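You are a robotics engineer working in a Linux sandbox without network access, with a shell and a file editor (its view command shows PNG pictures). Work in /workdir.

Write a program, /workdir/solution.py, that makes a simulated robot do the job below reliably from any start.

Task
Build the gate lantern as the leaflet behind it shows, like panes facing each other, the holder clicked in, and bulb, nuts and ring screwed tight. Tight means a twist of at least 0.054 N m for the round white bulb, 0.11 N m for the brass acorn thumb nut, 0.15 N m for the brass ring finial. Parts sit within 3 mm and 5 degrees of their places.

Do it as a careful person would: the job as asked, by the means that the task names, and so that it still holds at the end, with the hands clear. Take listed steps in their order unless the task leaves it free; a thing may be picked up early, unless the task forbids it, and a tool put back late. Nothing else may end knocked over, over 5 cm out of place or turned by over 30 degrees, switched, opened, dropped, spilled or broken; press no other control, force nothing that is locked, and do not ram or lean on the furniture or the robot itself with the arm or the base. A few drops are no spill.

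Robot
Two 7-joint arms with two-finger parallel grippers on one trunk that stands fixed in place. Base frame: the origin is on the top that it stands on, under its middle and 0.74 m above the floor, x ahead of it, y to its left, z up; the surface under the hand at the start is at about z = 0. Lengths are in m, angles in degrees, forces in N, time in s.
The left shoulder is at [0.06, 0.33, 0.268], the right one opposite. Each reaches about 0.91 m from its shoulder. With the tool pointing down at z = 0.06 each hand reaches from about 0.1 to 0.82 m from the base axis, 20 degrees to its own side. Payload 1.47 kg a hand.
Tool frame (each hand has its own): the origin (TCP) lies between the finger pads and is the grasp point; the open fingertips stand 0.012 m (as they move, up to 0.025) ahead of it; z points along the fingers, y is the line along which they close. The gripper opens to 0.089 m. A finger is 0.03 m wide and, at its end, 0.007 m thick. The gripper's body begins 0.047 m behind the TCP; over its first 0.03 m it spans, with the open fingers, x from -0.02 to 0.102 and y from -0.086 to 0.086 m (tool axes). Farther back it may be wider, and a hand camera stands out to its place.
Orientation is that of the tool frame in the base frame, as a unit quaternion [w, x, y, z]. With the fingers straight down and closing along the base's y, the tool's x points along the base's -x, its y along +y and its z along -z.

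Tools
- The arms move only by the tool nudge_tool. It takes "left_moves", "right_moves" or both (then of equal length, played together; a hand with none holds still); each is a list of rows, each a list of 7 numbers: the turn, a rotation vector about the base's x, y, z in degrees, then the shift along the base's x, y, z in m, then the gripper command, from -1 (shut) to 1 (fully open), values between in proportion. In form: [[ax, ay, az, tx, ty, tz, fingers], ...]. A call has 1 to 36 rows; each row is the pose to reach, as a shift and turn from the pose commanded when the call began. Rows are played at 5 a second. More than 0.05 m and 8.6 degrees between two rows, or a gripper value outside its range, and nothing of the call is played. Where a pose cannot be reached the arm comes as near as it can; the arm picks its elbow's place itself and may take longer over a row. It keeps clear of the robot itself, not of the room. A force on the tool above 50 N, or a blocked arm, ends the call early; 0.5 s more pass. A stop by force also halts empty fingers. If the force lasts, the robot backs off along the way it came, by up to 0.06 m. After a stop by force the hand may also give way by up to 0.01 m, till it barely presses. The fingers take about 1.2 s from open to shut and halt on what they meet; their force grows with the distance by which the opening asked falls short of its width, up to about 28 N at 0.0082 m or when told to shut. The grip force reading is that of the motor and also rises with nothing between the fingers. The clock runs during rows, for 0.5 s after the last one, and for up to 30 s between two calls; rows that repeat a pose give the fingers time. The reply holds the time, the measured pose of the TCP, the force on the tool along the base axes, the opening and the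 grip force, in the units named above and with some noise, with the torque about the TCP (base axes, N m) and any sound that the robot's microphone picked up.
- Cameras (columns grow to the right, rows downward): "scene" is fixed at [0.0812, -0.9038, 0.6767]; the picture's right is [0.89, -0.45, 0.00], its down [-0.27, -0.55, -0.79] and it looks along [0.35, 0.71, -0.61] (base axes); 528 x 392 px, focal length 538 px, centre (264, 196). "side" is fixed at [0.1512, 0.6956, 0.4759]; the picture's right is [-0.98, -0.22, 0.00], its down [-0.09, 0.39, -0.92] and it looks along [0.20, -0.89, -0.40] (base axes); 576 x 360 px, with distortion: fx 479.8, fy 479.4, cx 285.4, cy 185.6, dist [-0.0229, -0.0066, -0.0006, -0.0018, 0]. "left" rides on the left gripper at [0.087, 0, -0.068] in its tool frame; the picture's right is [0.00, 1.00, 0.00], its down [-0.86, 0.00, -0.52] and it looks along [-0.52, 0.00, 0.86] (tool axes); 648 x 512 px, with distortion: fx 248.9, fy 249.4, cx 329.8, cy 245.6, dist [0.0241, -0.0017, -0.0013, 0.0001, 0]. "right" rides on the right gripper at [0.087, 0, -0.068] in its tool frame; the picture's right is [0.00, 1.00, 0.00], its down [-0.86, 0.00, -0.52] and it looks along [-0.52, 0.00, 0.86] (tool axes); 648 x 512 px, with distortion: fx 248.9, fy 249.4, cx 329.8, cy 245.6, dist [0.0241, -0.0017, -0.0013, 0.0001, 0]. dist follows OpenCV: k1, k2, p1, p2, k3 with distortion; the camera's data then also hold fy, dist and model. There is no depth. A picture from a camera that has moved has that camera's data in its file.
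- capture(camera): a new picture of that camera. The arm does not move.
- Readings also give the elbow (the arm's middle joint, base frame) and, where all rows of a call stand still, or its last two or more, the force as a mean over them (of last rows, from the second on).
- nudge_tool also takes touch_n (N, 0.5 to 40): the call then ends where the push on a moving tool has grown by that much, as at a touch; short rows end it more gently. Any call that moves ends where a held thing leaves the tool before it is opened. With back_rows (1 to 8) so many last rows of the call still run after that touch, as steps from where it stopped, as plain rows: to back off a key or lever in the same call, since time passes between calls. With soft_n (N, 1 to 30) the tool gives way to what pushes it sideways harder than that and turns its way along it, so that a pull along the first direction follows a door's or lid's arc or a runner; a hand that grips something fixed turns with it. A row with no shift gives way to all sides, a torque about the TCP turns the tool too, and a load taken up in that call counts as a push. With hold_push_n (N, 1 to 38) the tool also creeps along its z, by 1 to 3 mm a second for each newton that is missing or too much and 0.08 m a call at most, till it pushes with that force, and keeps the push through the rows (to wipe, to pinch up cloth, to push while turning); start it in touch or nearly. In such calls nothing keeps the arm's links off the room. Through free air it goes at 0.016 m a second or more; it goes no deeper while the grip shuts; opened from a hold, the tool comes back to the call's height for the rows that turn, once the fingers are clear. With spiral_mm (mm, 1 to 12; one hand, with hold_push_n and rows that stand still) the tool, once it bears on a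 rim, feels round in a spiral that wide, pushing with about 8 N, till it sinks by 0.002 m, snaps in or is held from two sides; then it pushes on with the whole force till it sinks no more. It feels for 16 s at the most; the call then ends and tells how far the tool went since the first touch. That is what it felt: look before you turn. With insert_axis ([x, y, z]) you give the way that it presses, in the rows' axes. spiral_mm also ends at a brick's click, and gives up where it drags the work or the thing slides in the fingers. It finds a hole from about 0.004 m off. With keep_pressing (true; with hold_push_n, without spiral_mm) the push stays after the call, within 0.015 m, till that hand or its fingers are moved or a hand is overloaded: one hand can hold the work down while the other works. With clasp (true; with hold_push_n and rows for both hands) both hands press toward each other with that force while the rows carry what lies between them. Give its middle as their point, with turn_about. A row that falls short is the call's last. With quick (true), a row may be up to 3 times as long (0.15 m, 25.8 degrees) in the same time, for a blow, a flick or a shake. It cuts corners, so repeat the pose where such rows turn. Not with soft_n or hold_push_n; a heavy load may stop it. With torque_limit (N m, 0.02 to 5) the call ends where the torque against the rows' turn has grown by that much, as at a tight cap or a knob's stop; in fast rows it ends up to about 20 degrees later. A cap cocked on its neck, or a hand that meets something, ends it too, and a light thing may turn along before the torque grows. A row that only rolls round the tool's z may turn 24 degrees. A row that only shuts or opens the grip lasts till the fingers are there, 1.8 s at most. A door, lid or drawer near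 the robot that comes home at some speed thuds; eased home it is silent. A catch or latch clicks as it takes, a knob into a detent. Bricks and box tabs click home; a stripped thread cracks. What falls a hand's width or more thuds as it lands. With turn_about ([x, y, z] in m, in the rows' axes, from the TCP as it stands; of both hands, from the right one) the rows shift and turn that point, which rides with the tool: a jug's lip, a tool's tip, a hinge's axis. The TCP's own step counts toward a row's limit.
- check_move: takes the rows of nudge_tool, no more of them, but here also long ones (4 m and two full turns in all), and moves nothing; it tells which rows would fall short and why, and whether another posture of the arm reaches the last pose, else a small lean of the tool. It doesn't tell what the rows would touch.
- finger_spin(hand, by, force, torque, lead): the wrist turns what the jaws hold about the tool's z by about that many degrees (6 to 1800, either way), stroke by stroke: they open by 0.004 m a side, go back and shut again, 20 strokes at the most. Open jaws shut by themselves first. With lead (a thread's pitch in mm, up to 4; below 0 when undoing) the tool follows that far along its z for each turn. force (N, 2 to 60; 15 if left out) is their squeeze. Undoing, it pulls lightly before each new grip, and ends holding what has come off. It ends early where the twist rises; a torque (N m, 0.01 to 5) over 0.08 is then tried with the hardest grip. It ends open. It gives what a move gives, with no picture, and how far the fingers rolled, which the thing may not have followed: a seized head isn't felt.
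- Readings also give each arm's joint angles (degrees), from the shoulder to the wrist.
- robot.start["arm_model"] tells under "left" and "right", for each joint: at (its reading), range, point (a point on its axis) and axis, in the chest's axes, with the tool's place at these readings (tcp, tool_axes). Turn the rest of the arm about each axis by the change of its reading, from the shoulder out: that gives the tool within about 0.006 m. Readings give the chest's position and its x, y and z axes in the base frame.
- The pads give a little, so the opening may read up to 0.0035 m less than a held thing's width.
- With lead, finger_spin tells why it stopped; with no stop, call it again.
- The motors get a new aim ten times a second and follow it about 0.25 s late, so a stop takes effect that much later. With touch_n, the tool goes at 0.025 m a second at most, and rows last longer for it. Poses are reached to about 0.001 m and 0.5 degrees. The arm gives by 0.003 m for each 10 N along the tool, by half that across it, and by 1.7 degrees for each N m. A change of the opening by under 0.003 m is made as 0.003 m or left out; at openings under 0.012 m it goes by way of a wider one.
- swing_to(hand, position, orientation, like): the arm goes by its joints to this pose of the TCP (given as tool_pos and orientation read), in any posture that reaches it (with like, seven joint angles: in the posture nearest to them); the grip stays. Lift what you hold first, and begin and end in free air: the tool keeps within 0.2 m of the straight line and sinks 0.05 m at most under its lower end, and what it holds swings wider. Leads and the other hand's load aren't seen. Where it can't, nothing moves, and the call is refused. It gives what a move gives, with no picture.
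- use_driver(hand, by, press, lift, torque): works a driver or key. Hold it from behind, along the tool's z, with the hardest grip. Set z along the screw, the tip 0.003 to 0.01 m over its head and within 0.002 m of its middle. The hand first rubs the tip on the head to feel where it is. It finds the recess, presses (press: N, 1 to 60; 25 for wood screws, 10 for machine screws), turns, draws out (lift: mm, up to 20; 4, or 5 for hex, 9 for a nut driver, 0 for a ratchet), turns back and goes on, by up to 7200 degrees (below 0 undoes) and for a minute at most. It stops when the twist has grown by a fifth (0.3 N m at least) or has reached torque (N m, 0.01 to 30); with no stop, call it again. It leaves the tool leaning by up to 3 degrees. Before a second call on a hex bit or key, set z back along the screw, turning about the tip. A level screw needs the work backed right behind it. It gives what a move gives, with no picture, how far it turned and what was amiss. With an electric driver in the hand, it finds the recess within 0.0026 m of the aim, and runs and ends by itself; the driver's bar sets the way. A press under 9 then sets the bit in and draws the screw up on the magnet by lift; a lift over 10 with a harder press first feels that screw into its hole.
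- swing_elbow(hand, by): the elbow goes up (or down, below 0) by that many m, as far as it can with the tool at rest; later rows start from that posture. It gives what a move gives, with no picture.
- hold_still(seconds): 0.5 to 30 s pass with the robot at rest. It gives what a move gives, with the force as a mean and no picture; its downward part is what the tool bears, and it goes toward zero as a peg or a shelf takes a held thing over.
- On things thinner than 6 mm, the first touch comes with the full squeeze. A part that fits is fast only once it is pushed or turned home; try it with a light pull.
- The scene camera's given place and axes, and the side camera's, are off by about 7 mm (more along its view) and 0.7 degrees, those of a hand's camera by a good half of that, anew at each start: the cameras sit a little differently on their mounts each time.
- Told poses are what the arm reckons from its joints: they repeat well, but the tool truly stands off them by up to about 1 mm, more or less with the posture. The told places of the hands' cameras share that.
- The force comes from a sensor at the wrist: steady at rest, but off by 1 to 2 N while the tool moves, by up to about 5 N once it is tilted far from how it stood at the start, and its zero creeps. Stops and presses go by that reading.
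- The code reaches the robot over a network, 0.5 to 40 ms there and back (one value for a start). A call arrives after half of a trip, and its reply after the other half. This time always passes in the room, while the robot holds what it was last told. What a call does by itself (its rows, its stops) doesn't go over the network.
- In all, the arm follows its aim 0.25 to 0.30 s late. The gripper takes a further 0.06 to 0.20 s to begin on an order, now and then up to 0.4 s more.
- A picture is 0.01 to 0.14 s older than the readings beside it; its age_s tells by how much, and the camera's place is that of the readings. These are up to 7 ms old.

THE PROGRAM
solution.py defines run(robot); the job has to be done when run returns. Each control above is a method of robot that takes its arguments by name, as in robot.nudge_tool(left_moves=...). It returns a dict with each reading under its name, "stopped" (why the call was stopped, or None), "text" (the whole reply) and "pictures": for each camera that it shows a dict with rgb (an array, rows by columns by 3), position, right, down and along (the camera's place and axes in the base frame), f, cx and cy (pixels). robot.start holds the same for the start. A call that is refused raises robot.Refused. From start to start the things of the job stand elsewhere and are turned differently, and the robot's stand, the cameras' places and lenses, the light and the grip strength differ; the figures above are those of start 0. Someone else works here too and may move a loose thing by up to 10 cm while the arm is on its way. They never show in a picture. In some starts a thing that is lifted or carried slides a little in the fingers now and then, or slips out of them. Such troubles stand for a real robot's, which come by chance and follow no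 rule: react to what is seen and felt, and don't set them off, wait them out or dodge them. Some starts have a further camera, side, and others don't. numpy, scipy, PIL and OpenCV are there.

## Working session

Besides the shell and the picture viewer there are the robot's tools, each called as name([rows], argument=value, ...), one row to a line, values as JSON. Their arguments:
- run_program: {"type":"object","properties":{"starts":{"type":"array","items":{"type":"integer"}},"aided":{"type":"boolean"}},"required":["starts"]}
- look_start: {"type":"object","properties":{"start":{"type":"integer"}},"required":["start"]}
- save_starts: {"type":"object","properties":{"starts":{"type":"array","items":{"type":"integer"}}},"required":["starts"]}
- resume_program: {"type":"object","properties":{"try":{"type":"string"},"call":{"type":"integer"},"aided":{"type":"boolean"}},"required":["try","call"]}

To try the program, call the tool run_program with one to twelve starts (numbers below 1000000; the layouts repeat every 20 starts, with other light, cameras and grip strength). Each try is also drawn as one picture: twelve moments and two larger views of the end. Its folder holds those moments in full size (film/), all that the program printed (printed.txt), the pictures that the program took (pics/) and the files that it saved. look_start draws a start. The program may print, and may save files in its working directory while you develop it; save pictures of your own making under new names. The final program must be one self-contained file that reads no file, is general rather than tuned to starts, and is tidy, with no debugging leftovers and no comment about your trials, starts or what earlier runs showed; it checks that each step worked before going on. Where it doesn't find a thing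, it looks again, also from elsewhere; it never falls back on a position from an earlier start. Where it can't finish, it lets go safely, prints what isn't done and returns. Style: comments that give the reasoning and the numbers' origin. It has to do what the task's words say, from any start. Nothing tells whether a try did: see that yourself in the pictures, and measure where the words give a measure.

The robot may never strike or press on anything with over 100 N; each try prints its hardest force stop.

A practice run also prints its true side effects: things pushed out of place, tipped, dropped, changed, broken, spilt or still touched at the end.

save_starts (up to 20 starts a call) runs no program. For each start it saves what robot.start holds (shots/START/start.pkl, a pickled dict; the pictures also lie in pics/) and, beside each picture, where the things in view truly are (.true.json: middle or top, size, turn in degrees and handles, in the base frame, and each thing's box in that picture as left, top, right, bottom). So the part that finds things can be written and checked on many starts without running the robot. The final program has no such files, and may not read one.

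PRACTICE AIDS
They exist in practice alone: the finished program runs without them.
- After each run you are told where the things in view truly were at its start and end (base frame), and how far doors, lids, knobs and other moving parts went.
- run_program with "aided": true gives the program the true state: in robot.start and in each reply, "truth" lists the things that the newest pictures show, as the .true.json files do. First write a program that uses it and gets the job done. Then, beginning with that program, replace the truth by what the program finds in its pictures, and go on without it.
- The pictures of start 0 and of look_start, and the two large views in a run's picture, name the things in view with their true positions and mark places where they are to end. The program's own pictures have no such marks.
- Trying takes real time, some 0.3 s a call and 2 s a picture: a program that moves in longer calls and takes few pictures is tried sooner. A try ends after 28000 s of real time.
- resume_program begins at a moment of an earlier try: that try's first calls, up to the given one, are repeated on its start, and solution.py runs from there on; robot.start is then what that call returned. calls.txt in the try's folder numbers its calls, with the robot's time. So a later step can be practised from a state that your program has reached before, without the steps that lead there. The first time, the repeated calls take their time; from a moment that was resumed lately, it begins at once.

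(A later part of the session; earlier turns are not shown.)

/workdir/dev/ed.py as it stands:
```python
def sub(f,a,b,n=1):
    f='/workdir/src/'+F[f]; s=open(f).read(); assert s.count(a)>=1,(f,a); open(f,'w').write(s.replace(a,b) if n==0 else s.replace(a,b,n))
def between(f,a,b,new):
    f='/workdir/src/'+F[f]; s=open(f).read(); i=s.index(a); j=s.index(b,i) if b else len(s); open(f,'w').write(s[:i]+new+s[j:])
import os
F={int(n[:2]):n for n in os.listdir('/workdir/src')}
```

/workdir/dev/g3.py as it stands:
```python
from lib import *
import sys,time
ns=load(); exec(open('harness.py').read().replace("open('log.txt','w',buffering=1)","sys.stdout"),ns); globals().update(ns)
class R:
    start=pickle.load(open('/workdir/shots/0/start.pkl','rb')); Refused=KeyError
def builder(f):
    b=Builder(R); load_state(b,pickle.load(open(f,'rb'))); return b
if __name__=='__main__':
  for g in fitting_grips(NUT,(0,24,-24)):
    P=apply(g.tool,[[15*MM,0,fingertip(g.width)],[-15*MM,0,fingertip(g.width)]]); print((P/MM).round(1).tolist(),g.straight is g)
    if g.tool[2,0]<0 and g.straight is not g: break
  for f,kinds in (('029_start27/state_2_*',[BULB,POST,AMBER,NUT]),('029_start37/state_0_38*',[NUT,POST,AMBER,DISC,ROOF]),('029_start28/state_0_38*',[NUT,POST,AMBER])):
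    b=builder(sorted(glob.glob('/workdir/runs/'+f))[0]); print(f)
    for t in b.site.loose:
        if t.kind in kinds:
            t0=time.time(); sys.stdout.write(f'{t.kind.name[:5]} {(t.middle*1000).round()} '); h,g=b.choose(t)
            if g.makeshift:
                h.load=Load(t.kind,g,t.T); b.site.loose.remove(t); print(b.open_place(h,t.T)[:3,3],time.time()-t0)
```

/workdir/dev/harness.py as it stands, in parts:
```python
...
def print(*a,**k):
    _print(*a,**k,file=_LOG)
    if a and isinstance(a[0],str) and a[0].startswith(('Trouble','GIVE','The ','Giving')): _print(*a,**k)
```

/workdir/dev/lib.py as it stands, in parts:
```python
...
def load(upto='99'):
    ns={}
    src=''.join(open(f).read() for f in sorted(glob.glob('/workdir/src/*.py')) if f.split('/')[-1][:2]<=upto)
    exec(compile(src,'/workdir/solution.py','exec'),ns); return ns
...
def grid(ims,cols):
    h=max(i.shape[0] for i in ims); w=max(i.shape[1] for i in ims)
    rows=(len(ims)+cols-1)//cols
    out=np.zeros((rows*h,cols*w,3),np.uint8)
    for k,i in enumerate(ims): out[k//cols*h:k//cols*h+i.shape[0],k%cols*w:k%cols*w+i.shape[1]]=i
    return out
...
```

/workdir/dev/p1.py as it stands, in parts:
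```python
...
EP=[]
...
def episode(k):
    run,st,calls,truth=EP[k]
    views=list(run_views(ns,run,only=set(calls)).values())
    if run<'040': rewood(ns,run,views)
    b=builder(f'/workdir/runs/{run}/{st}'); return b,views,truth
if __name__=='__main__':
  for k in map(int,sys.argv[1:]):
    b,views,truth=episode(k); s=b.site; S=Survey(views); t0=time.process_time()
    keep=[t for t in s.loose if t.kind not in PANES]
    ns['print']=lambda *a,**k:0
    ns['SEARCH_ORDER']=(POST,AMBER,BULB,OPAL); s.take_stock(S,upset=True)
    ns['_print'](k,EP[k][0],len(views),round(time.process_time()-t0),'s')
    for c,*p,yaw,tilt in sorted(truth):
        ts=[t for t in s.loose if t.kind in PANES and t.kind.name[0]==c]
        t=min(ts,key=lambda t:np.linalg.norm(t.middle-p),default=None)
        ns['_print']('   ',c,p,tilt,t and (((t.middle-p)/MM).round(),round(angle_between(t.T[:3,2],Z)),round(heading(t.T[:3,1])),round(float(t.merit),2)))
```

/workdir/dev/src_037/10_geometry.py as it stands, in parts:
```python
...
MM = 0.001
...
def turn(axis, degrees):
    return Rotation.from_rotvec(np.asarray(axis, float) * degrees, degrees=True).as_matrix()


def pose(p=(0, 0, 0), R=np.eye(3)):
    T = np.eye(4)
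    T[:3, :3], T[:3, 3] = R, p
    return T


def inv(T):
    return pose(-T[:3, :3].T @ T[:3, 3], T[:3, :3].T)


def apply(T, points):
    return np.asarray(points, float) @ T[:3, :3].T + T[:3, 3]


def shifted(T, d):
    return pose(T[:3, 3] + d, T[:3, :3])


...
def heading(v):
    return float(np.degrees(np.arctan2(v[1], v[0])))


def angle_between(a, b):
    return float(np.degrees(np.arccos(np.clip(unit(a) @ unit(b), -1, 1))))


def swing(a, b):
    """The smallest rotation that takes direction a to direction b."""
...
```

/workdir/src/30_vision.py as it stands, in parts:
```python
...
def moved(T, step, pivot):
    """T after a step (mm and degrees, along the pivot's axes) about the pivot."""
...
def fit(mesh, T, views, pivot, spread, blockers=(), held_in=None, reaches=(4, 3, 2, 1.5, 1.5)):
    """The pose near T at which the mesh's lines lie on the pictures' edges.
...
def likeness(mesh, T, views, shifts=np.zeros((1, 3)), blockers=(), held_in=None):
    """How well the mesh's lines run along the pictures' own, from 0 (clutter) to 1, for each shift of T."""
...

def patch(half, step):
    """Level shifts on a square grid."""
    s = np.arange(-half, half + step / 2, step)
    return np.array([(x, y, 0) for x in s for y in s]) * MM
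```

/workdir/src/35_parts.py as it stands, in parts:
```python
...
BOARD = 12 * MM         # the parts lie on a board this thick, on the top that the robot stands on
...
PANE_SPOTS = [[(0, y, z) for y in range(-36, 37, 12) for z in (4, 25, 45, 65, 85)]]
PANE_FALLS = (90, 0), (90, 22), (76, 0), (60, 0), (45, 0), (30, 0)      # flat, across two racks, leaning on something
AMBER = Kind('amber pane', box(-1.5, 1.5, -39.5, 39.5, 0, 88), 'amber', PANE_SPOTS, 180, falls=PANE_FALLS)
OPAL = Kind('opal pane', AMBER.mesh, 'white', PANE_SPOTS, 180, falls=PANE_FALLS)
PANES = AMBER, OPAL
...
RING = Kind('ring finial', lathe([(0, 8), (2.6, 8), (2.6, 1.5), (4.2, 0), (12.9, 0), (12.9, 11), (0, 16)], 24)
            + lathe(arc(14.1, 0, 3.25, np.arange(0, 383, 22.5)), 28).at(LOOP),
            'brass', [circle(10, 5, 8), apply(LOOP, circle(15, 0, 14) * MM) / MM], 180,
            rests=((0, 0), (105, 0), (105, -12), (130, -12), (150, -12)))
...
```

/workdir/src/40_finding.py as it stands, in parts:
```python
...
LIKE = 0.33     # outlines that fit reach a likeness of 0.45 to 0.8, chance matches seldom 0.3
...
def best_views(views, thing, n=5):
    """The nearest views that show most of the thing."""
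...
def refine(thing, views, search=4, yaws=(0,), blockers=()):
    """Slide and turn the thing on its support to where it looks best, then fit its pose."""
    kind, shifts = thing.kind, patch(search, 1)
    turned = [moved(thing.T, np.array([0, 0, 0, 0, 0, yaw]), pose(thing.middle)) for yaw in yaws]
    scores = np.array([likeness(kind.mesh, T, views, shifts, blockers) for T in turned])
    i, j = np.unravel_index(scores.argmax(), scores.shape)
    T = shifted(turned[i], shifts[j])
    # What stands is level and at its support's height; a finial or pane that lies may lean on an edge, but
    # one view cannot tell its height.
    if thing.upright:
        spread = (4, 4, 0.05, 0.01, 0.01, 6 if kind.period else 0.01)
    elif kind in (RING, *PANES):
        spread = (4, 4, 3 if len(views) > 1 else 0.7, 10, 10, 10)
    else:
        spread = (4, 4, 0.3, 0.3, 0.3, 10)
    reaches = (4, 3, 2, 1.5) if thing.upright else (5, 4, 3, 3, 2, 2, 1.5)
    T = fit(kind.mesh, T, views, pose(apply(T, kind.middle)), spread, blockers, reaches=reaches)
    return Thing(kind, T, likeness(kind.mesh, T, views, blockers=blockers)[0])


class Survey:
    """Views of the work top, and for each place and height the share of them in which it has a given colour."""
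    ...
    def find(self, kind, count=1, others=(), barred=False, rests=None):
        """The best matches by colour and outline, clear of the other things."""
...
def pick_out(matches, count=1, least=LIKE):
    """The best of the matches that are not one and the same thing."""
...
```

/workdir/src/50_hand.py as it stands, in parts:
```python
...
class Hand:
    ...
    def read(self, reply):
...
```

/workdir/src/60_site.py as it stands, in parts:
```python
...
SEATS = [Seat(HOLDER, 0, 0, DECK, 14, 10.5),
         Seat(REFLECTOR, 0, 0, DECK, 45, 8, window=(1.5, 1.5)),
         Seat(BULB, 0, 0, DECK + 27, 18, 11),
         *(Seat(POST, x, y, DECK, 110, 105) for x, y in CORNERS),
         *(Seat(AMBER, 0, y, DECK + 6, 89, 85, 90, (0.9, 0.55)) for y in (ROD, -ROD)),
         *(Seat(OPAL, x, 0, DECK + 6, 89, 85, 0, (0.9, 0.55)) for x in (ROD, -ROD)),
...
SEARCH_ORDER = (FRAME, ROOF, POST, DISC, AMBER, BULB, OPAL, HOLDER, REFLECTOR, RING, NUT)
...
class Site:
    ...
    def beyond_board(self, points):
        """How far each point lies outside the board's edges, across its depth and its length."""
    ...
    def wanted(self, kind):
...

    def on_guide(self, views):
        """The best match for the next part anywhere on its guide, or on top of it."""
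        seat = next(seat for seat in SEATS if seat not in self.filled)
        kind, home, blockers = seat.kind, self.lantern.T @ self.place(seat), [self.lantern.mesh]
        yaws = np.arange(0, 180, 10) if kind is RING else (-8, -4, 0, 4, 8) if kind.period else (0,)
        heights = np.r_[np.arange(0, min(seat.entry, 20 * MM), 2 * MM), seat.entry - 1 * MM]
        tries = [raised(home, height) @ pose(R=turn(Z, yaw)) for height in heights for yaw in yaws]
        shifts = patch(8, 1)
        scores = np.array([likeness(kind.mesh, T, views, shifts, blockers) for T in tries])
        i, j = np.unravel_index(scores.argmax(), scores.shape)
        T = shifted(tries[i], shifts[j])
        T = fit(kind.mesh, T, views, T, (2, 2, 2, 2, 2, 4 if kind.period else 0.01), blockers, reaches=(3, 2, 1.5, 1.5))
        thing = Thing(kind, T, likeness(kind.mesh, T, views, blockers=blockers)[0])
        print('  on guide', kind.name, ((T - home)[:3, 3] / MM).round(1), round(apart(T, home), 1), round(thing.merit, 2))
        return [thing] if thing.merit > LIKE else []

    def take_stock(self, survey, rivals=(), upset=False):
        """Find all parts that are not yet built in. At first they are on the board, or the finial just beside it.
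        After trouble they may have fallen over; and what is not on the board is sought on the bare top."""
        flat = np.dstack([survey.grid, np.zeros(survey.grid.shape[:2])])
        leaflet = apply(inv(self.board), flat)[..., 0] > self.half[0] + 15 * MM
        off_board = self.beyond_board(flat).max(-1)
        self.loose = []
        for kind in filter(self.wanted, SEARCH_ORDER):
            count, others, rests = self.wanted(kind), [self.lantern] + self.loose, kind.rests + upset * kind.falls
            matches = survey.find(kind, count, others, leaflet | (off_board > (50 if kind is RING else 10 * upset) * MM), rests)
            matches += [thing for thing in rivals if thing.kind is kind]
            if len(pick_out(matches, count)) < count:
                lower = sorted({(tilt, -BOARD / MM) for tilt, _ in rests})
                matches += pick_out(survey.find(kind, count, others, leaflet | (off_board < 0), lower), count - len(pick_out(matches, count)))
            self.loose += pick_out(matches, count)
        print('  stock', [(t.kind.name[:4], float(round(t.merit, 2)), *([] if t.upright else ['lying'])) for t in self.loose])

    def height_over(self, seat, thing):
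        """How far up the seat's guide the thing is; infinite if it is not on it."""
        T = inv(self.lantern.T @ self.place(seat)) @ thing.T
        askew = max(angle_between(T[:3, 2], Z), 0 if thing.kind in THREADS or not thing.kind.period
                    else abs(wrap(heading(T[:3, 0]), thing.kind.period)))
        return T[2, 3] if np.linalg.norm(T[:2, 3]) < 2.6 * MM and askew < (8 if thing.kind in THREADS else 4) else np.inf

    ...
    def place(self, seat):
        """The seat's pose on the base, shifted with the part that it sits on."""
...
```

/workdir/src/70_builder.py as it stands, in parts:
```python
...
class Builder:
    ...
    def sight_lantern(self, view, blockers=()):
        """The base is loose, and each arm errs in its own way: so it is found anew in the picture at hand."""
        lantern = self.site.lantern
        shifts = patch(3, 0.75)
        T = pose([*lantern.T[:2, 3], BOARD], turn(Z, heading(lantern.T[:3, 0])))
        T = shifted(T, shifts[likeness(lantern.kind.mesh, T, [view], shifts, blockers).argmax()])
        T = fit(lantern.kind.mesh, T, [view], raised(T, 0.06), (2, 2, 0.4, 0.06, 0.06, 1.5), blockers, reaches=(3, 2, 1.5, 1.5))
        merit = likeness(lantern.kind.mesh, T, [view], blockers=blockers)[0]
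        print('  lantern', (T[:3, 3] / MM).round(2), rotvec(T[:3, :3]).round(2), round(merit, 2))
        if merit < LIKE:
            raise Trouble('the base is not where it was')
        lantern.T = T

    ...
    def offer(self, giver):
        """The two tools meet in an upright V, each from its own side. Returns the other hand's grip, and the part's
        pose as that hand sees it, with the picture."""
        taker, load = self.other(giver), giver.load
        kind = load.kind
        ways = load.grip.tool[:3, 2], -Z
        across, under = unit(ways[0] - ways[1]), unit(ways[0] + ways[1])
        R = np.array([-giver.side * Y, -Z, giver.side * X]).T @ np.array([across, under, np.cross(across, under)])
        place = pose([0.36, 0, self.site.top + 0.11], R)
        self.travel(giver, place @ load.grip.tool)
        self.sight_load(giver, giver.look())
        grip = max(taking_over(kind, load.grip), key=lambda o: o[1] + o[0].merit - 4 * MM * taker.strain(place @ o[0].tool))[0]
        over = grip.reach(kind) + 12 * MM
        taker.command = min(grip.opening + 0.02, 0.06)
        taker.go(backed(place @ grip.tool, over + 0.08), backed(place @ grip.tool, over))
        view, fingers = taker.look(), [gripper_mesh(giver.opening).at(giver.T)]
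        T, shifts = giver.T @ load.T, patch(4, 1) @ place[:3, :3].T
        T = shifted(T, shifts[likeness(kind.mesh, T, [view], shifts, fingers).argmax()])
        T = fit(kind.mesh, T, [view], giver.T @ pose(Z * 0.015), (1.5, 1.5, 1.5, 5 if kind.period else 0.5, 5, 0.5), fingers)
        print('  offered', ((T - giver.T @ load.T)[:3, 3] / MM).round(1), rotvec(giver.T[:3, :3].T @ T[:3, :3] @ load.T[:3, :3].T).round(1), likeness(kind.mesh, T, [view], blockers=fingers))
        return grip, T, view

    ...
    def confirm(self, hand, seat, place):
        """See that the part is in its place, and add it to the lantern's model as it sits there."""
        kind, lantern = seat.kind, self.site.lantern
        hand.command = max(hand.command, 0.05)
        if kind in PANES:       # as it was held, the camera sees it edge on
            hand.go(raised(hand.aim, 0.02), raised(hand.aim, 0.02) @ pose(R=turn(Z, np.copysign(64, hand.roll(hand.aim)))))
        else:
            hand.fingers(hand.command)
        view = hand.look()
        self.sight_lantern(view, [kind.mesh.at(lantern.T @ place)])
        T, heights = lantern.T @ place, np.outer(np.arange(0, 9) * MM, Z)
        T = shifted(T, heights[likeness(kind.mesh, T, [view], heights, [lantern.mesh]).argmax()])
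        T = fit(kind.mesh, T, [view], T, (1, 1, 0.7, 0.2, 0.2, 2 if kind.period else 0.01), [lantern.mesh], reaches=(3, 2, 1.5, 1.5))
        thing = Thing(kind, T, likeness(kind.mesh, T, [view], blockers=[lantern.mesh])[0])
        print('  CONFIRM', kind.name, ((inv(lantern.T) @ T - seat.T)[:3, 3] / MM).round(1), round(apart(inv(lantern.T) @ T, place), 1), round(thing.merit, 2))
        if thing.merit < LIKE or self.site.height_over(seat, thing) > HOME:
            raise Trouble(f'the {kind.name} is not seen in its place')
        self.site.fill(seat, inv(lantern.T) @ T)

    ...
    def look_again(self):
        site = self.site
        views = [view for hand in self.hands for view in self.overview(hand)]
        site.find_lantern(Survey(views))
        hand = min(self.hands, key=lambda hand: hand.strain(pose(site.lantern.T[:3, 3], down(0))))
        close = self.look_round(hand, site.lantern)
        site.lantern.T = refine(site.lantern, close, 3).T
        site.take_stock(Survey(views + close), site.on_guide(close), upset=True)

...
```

```bash
cd /workdir/dev && cat > /tmp/e.py <<'EOF'
from ed import *
sub(30,'''def patch(half, step):''','''def best_pose(mesh, poses, shifts, views, blockers=()):
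    """The best looking of the poses, each tried with all the shifts."""
    scores = np.array([likeness(mesh, T, views, shifts, blockers) for T in poses])
    i, j = np.unravel_index(scores.argmax(), scores.shape)
    return shifted(poses[i], shifts[j])


def patch(half, step):''')
between(40,"    kind, shifts = thing.kind, patch(search, 1)","    # What stands is level",'''    kind, T, shifts = thing.kind, thing.T, patch(search, 1)
    # A fallen pane may lean on anything, so with several views its tilt and height are sought too, in turn.
    leaning = kind in PANES and not thing.upright and len(views) > 1
    for axis, angles in [(Y, range(-12, 13, 3)), (Z, yaws)] * 2 if leaning else [(Z, yaws)]:
        pivot = pose(apply(T, kind.middle), turn(Z, heading(T[:3, 2])))
        turned = [moved(T, np.r_[0, 0, 0, axis * angle], pivot) for angle in angles]
        T = best_pose(kind.mesh, turned, shifts @ (pivot[:3, :3] @ swing(Z, axis)).T, views, blockers)
''')
between(60,"        shifts = patch(8, 1)\n","        T = fit(kind.mesh, T, views, T, (2, 2, 2","        T = best_pose(kind.mesh, tries, patch(8, 1), views, blockers)\n")
between(70,"        shifts = patch(3, 0.75)\n","        T = fit(lantern.kind.mesh",'''        T = pose([*lantern.T[:2, 3], BOARD], turn(Z, heading(lantern.T[:3, 0])))
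        T = best_pose(lantern.kind.mesh, [T], patch(3, 0.75), [view], blockers)
''')
between(70,"        T, shifts = giver.T @ load.T, patch(4, 1)","        T = fit(kind.mesh, T, [view], giver.T",'''        T = best_pose(kind.mesh, [giver.T @ load.T], patch(4, 1) @ place[:3, :3].T, [view], fingers)
''')
between(70,"        T, heights = lantern.T @ place,","        T = fit(kind.mesh, T, [view], T, (1, 1, 0.7",'''        T = best_pose(kind.mesh, [lantern.T @ place], np.outer(np.arange(0, 9) * MM, Z), [view], [lantern.mesh])
''')
sub(35,"(90, 0), (90, 22), (76, 0), (60, 0), (45, 0), (30, 0)","(90, 0), (90, 22), (66, 0), (60, 22), (40, 0)")
EOF
PYTHONPATH=.:$PYTHONPATH python /tmp/e.py
(python p1.py 0 1 2  > /tmp/a.txt 2>&1 & python p1.py 4 5 6 7 > /tmp/b.txt 2>&1; wait); cat /tmp/a.txt /tmp/b.txt
```

```text
0 041_start48 10 58 s
    a [0.239, 0.366, 0.057] 56 (array([ 1., -1.,  2.]), 56, 90, 0.68)
    a [0.307, 0.343, 0.048] 37 (array([-67.,  22.,  11.]), 56, 90, 0.68)
    o [0.277, 0.345, 0.056] 3 (array([137.,  -1.,   0.]), 0, 90, 0.55)
    o [0.415, 0.345, 0.056] 0 (array([-1., -1.,  0.]), 0, 90, 0.55)
1 041_start48 10 63 s
    a [0.239, 0.366, 0.057] 56 (array([ 1., -1.,  1.]), 56, 90, 0.68)
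    a [0.307, 0.343, 0.048] 37 (array([-67.,  22.,  10.]), 56, 90, 0.68)
    o [0.277, 0.345, 0.056] 3 (array([180.,  -1., -16.]), 103, -14, 0.33)
    o [0.474, 0.345, 0.014] 90 (array([-0.,  0., -0.]), 90, -90, 0.93)
2 041_start54 10 56 s
    a [0.289, 0.348, 0.057] 56 (array([ 1., -2.,  4.]), 53, 89, 0.71)
    a [0.393, 0.345, 0.056] 3 (array([-63.,   0.,  -0.]), 0, 90, 0.51)
    o [0.327, 0.345, 0.056] 3 (array([98., 25., -9.]), 41, -90, 0.77)
    o [0.424, 0.37, 0.045] 42 (array([1., 0., 2.]), 41, -90, 0.77)
4 041_start56 10 57 s
    a [0.19, 0.239, 0.01] 101 (array([ 5., -2., 20.]), 65, 90, 0.53)
    a [0.395, 0.245, 0.056] 0 (array([ 1.,  0., -0.]), 0, 90, 0.69)
    o [0.274, 0.236, 0.031] 66 (array([0., 0., 0.]), 67, -90, 0.8)
    o [0.465, 0.245, 0.056] 0 (array([ 1.,  0., -0.]), 0, 90, 0.79)
5 041_start56 10 61 s
    a [0.19, 0.239, 0.01] 101 (array([16., -1.,  7.]), 41, 90, 0.55)
    a [0.408, 0.243, 0.035] 93 (array([17., 17.,  3.]), 93, 89, 0.69)
    o [0.274, 0.236, 0.031] 66 (array([1., 0., 0.]), 113, 90, 0.81)
    o [0.424, 0.26, 0.037] 87 (array([-149.,  -24.,   -6.]), 113, 90, 0.81)
6 040_start55 10 28 s
    a [0.205, 0.295, 0.056] 0 (array([ 1., -1., -0.]), 0, 89, 0.7)
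    a [0.347, 0.294, 0.056] 3 (array([-31.,  -3.,  -6.]), 39, 90, 0.66)
    o [0.316, 0.293, 0.045] 42 (array([99.,  2., 11.]), 0, 90, 0.67)
    o [0.415, 0.295, 0.056] 0 (array([-0., -0., -0.]), 0, 90, 0.67)
7 037_start49 14 29 s
    o [0.427, 0.243, 0.036] 90 (array([ 1., -1., -1.]), 91, -89, 0.94)
```

```bash
cd /workdir/dev && cat > /tmp/e.py <<'EOF'
from ed import *
between(60,"    def take_stock","    def height_over",'''    def take_stock(self, survey, rivals=(), upset=None):
        """Find all parts that are not yet built in: on the board or over its edge, or on the bare top beside it.
        After trouble with one kind, that is sought afresh, also fallen over; the others are if they have moved."""
        flat = np.dstack([survey.grid, np.zeros(survey.grid.shape[:2])])
        leaflet = apply(inv(self.board), flat)[..., 0] > self.half[0] + 15 * MM
        off_board = self.beyond_board(flat).max(-1)
        known = [refine(thing, best_views(survey.views, thing)) for thing in self.loose if thing.kind is not upset]
        self.loose = [thing for thing in known if thing.merit > 1.4 * LIKE]
        for kind in SEARCH_ORDER:
            count = self.wanted(kind) - sum(thing.kind is kind for thing in self.loose)
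            if count <= 0:
                continue
            others, rests = [self.lantern] + self.loose, kind.rests + kind.falls * bool(upset)
            overhang = kind.height if upset or kind is RING else 0
            matches = survey.find(kind, count, others, leaflet | (off_board > overhang), rests)
            matches += [thing for thing in rivals if thing.kind is kind]
            if upset or len(pick_out(matches, count)) < count:
                lower = sorted({(tilt, -BOARD / MM) for tilt, _ in rests})
                matches += survey.find(kind, count, others, leaflet | (off_board < 0), lower)
            self.loose += pick_out(matches, count)
        print('  stock', [(t.kind.name[:4], float(round(t.merit, 2)), *([] if t.upright else ['lying'])) for t in self.loose])

''')
sub(60,'''    def on_guide(self, views):
        """The best match for the next part anywhere on its guide, or on top of it."""
        seat = next(seat for seat in SEATS if seat not in self.filled)
''','''    def on_guide(self, seat, views):
        """The best match for the seat's part anywhere on its guide, or on top of it."""
''')
sub(70,'''        site.take_stock(Survey(views + close), site.on_guide(close), upset=True)''','''        seat = next(seat for seat in SEATS if seat not in site.filled)
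        site.take_stock(Survey(views + close), site.on_guide(seat, close), upset=seat.kind)''')
EOF
PYTHONPATH=.:$PYTHONPATH python /tmp/e.py
python - <<'EOF'
s=open('p1.py').read()
i=s.index("if __name__")
s=s[:i]+'''if __name__=='__main__':
  ns['print']=lambda *a,**k:0
  for k in map(int,sys.argv[1:]):
   for c,*p,yaw,tilt in sorted(EP[k][3]):
    if tilt<10: continue
    b,views,truth=episode(k); s=b.site; S=Survey(views); t0=time.process_time(); kind=AMBER if c=='a' else OPAL
    s.take_stock(S,upset=kind)
    ts=[t for t in s.loose if t.kind is kind]
    t=min(ts,key=lambda t:np.linalg.norm(t.middle-p),default=None)
    ns['_print'](k,c,p,tilt,t and (((t.middle-p)/MM).round(),round(angle_between(t.T[:3,2],Z)),round(heading(t.T[:3,1])),round(float(t.merit),2)),'others',[(u.kind.name[0],(u.middle*1000).round().tolist(),round(float(u.merit),2)) for u in s.loose if u.kind in PANES and u is not t],round(time.process_time()-t0),flush=True)
'''
open('p1.py','w').write(s)
EOF
(python p1.py 0 2 7 > /tmp/a.txt 2>&1 & python p1.py 4 6 1 > /tmp/b.txt 2>&1; wait); cat /tmp/a.txt /tmp/b.txt
```

```text
0 a [0.239, 0.366, 0.057] 56 (array([ 1., -1.,  2.]), 56, 90, 0.68) others [('o', [414.0, 344.0, 56.0], 0.62), ('o', [483.0, 137.0, 56.0], 0.65), ('a', [221.0, 376.0, 36.0], 0.52)] 45
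0 a [0.307, 0.343, 0.048] 37 (array([-67.,  22.,  11.]), 56, 90, 0.68) others [('o', [414.0, 344.0, 56.0], 0.62), ('o', [483.0, 137.0, 56.0], 0.65), ('a', [221.0, 376.0, 36.0], 0.52)] 47
2 a [0.289, 0.348, 0.057] 56 (array([ 1., -2.,  4.]), 53, 89, 0.71) others [('o', [330.0, 345.0, 56.0], 0.63), ('a', [330.0, 345.0, 56.0], 0.51), ('o', [425.0, 370.0, 47.0], 0.77)] 57
2 o [0.424, 0.37, 0.045] 42 (array([1., 0., 2.]), 41, -90, 0.77) others [('a', [392.0, 346.0, 56.0], 0.55), ('a', [290.0, 346.0, 61.0], 0.71), ('o', [108.0, 311.0, 0.0], 0.49)] 56
7 o [0.427, 0.243, 0.036] 90 (array([ 1., -1., -1.]), 91, -89, 0.94) others [] 46
4 a [0.19, 0.239, 0.01] 101 (array([ 5., -2., 20.]), 65, 90, 0.61) others [('o', [466.0, 245.0, 56.0], 0.79), ('a', [396.0, 245.0, 56.0], 0.69), ('o', [274.0, 236.0, 31.0], 0.8)] 79
4 o [0.274, 0.236, 0.031] 66 (array([0., 0., 0.]), 67, -90, 0.8) others [('a', [396.0, 245.0, 56.0], 0.69), ('a', [396.0, 245.0, 56.0], 0.69), ('o', [466.0, 245.0, 56.0], 0.79)] 74
6 o [0.316, 0.293, 0.045] 42 (array([-1., -2.,  5.]), 39, 90, 0.73) others [('a', [206.0, 294.0, 56.0], 0.71), ('a', [349.0, 293.0, 56.0], 0.6), ('o', [482.0, 120.0, 44.0], 0.75)] 14
1 a [0.239, 0.366, 0.057] 56 (array([ 1., -1.,  1.]), 56, 90, 0.68) others [('o', [483.0, 134.0, 56.0], 0.67), ('a', [222.0, 376.0, 38.0], 0.54), ('o', [474.0, 345.0, 14.0], 0.93)] 81
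1 a [0.307, 0.343, 0.048] 37 (array([-67.,  22.,  10.]), 56, 90, 0.68) others [('o', [483.0, 134.0, 56.0], 0.67), ('a', [222.0, 376.0, 38.0], 0.54), ('o', [474.0, 345.0, 14.0], 0.93)] 83
1 o [0.474, 0.345, 0.014] 90 (array([-0.,  0., -0.]), 90, -90, 0.93) others [('a', [240.0, 365.0, 58.0], 0.68), ('a', [222.0, 376.0, 38.0], 0.54), ('o', [110.0, -324.0, 0.0], 0.44)] 89
```

```bash
cd /workdir && ls && ls dev src && wc -l src/*.py && ls runs | tail -20
```

```text
dev
pics
runs
shots
solution.py
src
start0
v
dev:
ba.py
base.py
build.py
c1.py
c2.py
c3.py
cal0.pkl
cal1.pkl
dims.py
e1.py
e2.py
e3.py
e4.py
e5.py
e6.py
ed.py
ex0.pkl
ex1.pkl
f1.py
f2.py
f3.py
f4.py
f5.py
g1.py
g2.py
g3.py
harness.py
j1.py
l1.py
lib.py
m1.py
m2.py
m3.py
models.py
mouths.pkl
mouths2.pkl
o1.txt
o2.txt
p1.py
q1.py
q2.py
q3.py
q4.py
q5.py
q6.py
q7.py
r1.py
r2.py
r3.py
r4.py
r5.py
r6.py
r7.py
r8.py
r_survey.py
rings.pkl
s1.py
show.py
src_027
src_037
sv
t1.py
t10.py
t11.py
t12.py
t13.py
t14.py
t15.py
t16.py
t17.py
t18.py
t19.py
t2.py
t20.py
t21.py
t22.py
t3.py
t4.py
t5.py
t6.py
t7.py
t8.py
t9.py
tints.pkl
w1.py
w2.py

src:
10_geometry.py
20_gripper.py
30_vision.py
35_parts.py
40_finding.py
45_grips.py
50_hand.py
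60_site.py
70_builder.py
  153 src/10_geometry.py
   50 src/20_gripper.py
  213 src/30_vision.py
  128 src/35_parts.py
  163 src/40_finding.py
  111 src/45_grips.py
  160 src/50_hand.py
  165 src/60_site.py
  583 src/70_builder.py
 1726 total
036_start47
037_start49
037_start50
037_start54
037_start55
037_start56
037_start60
037_start63
037_start66
037_start67
037_start72
038_start63
039_start63
040_start21
040_start48
040_start50
040_start55
041_start48
041_start54
041_start56
```

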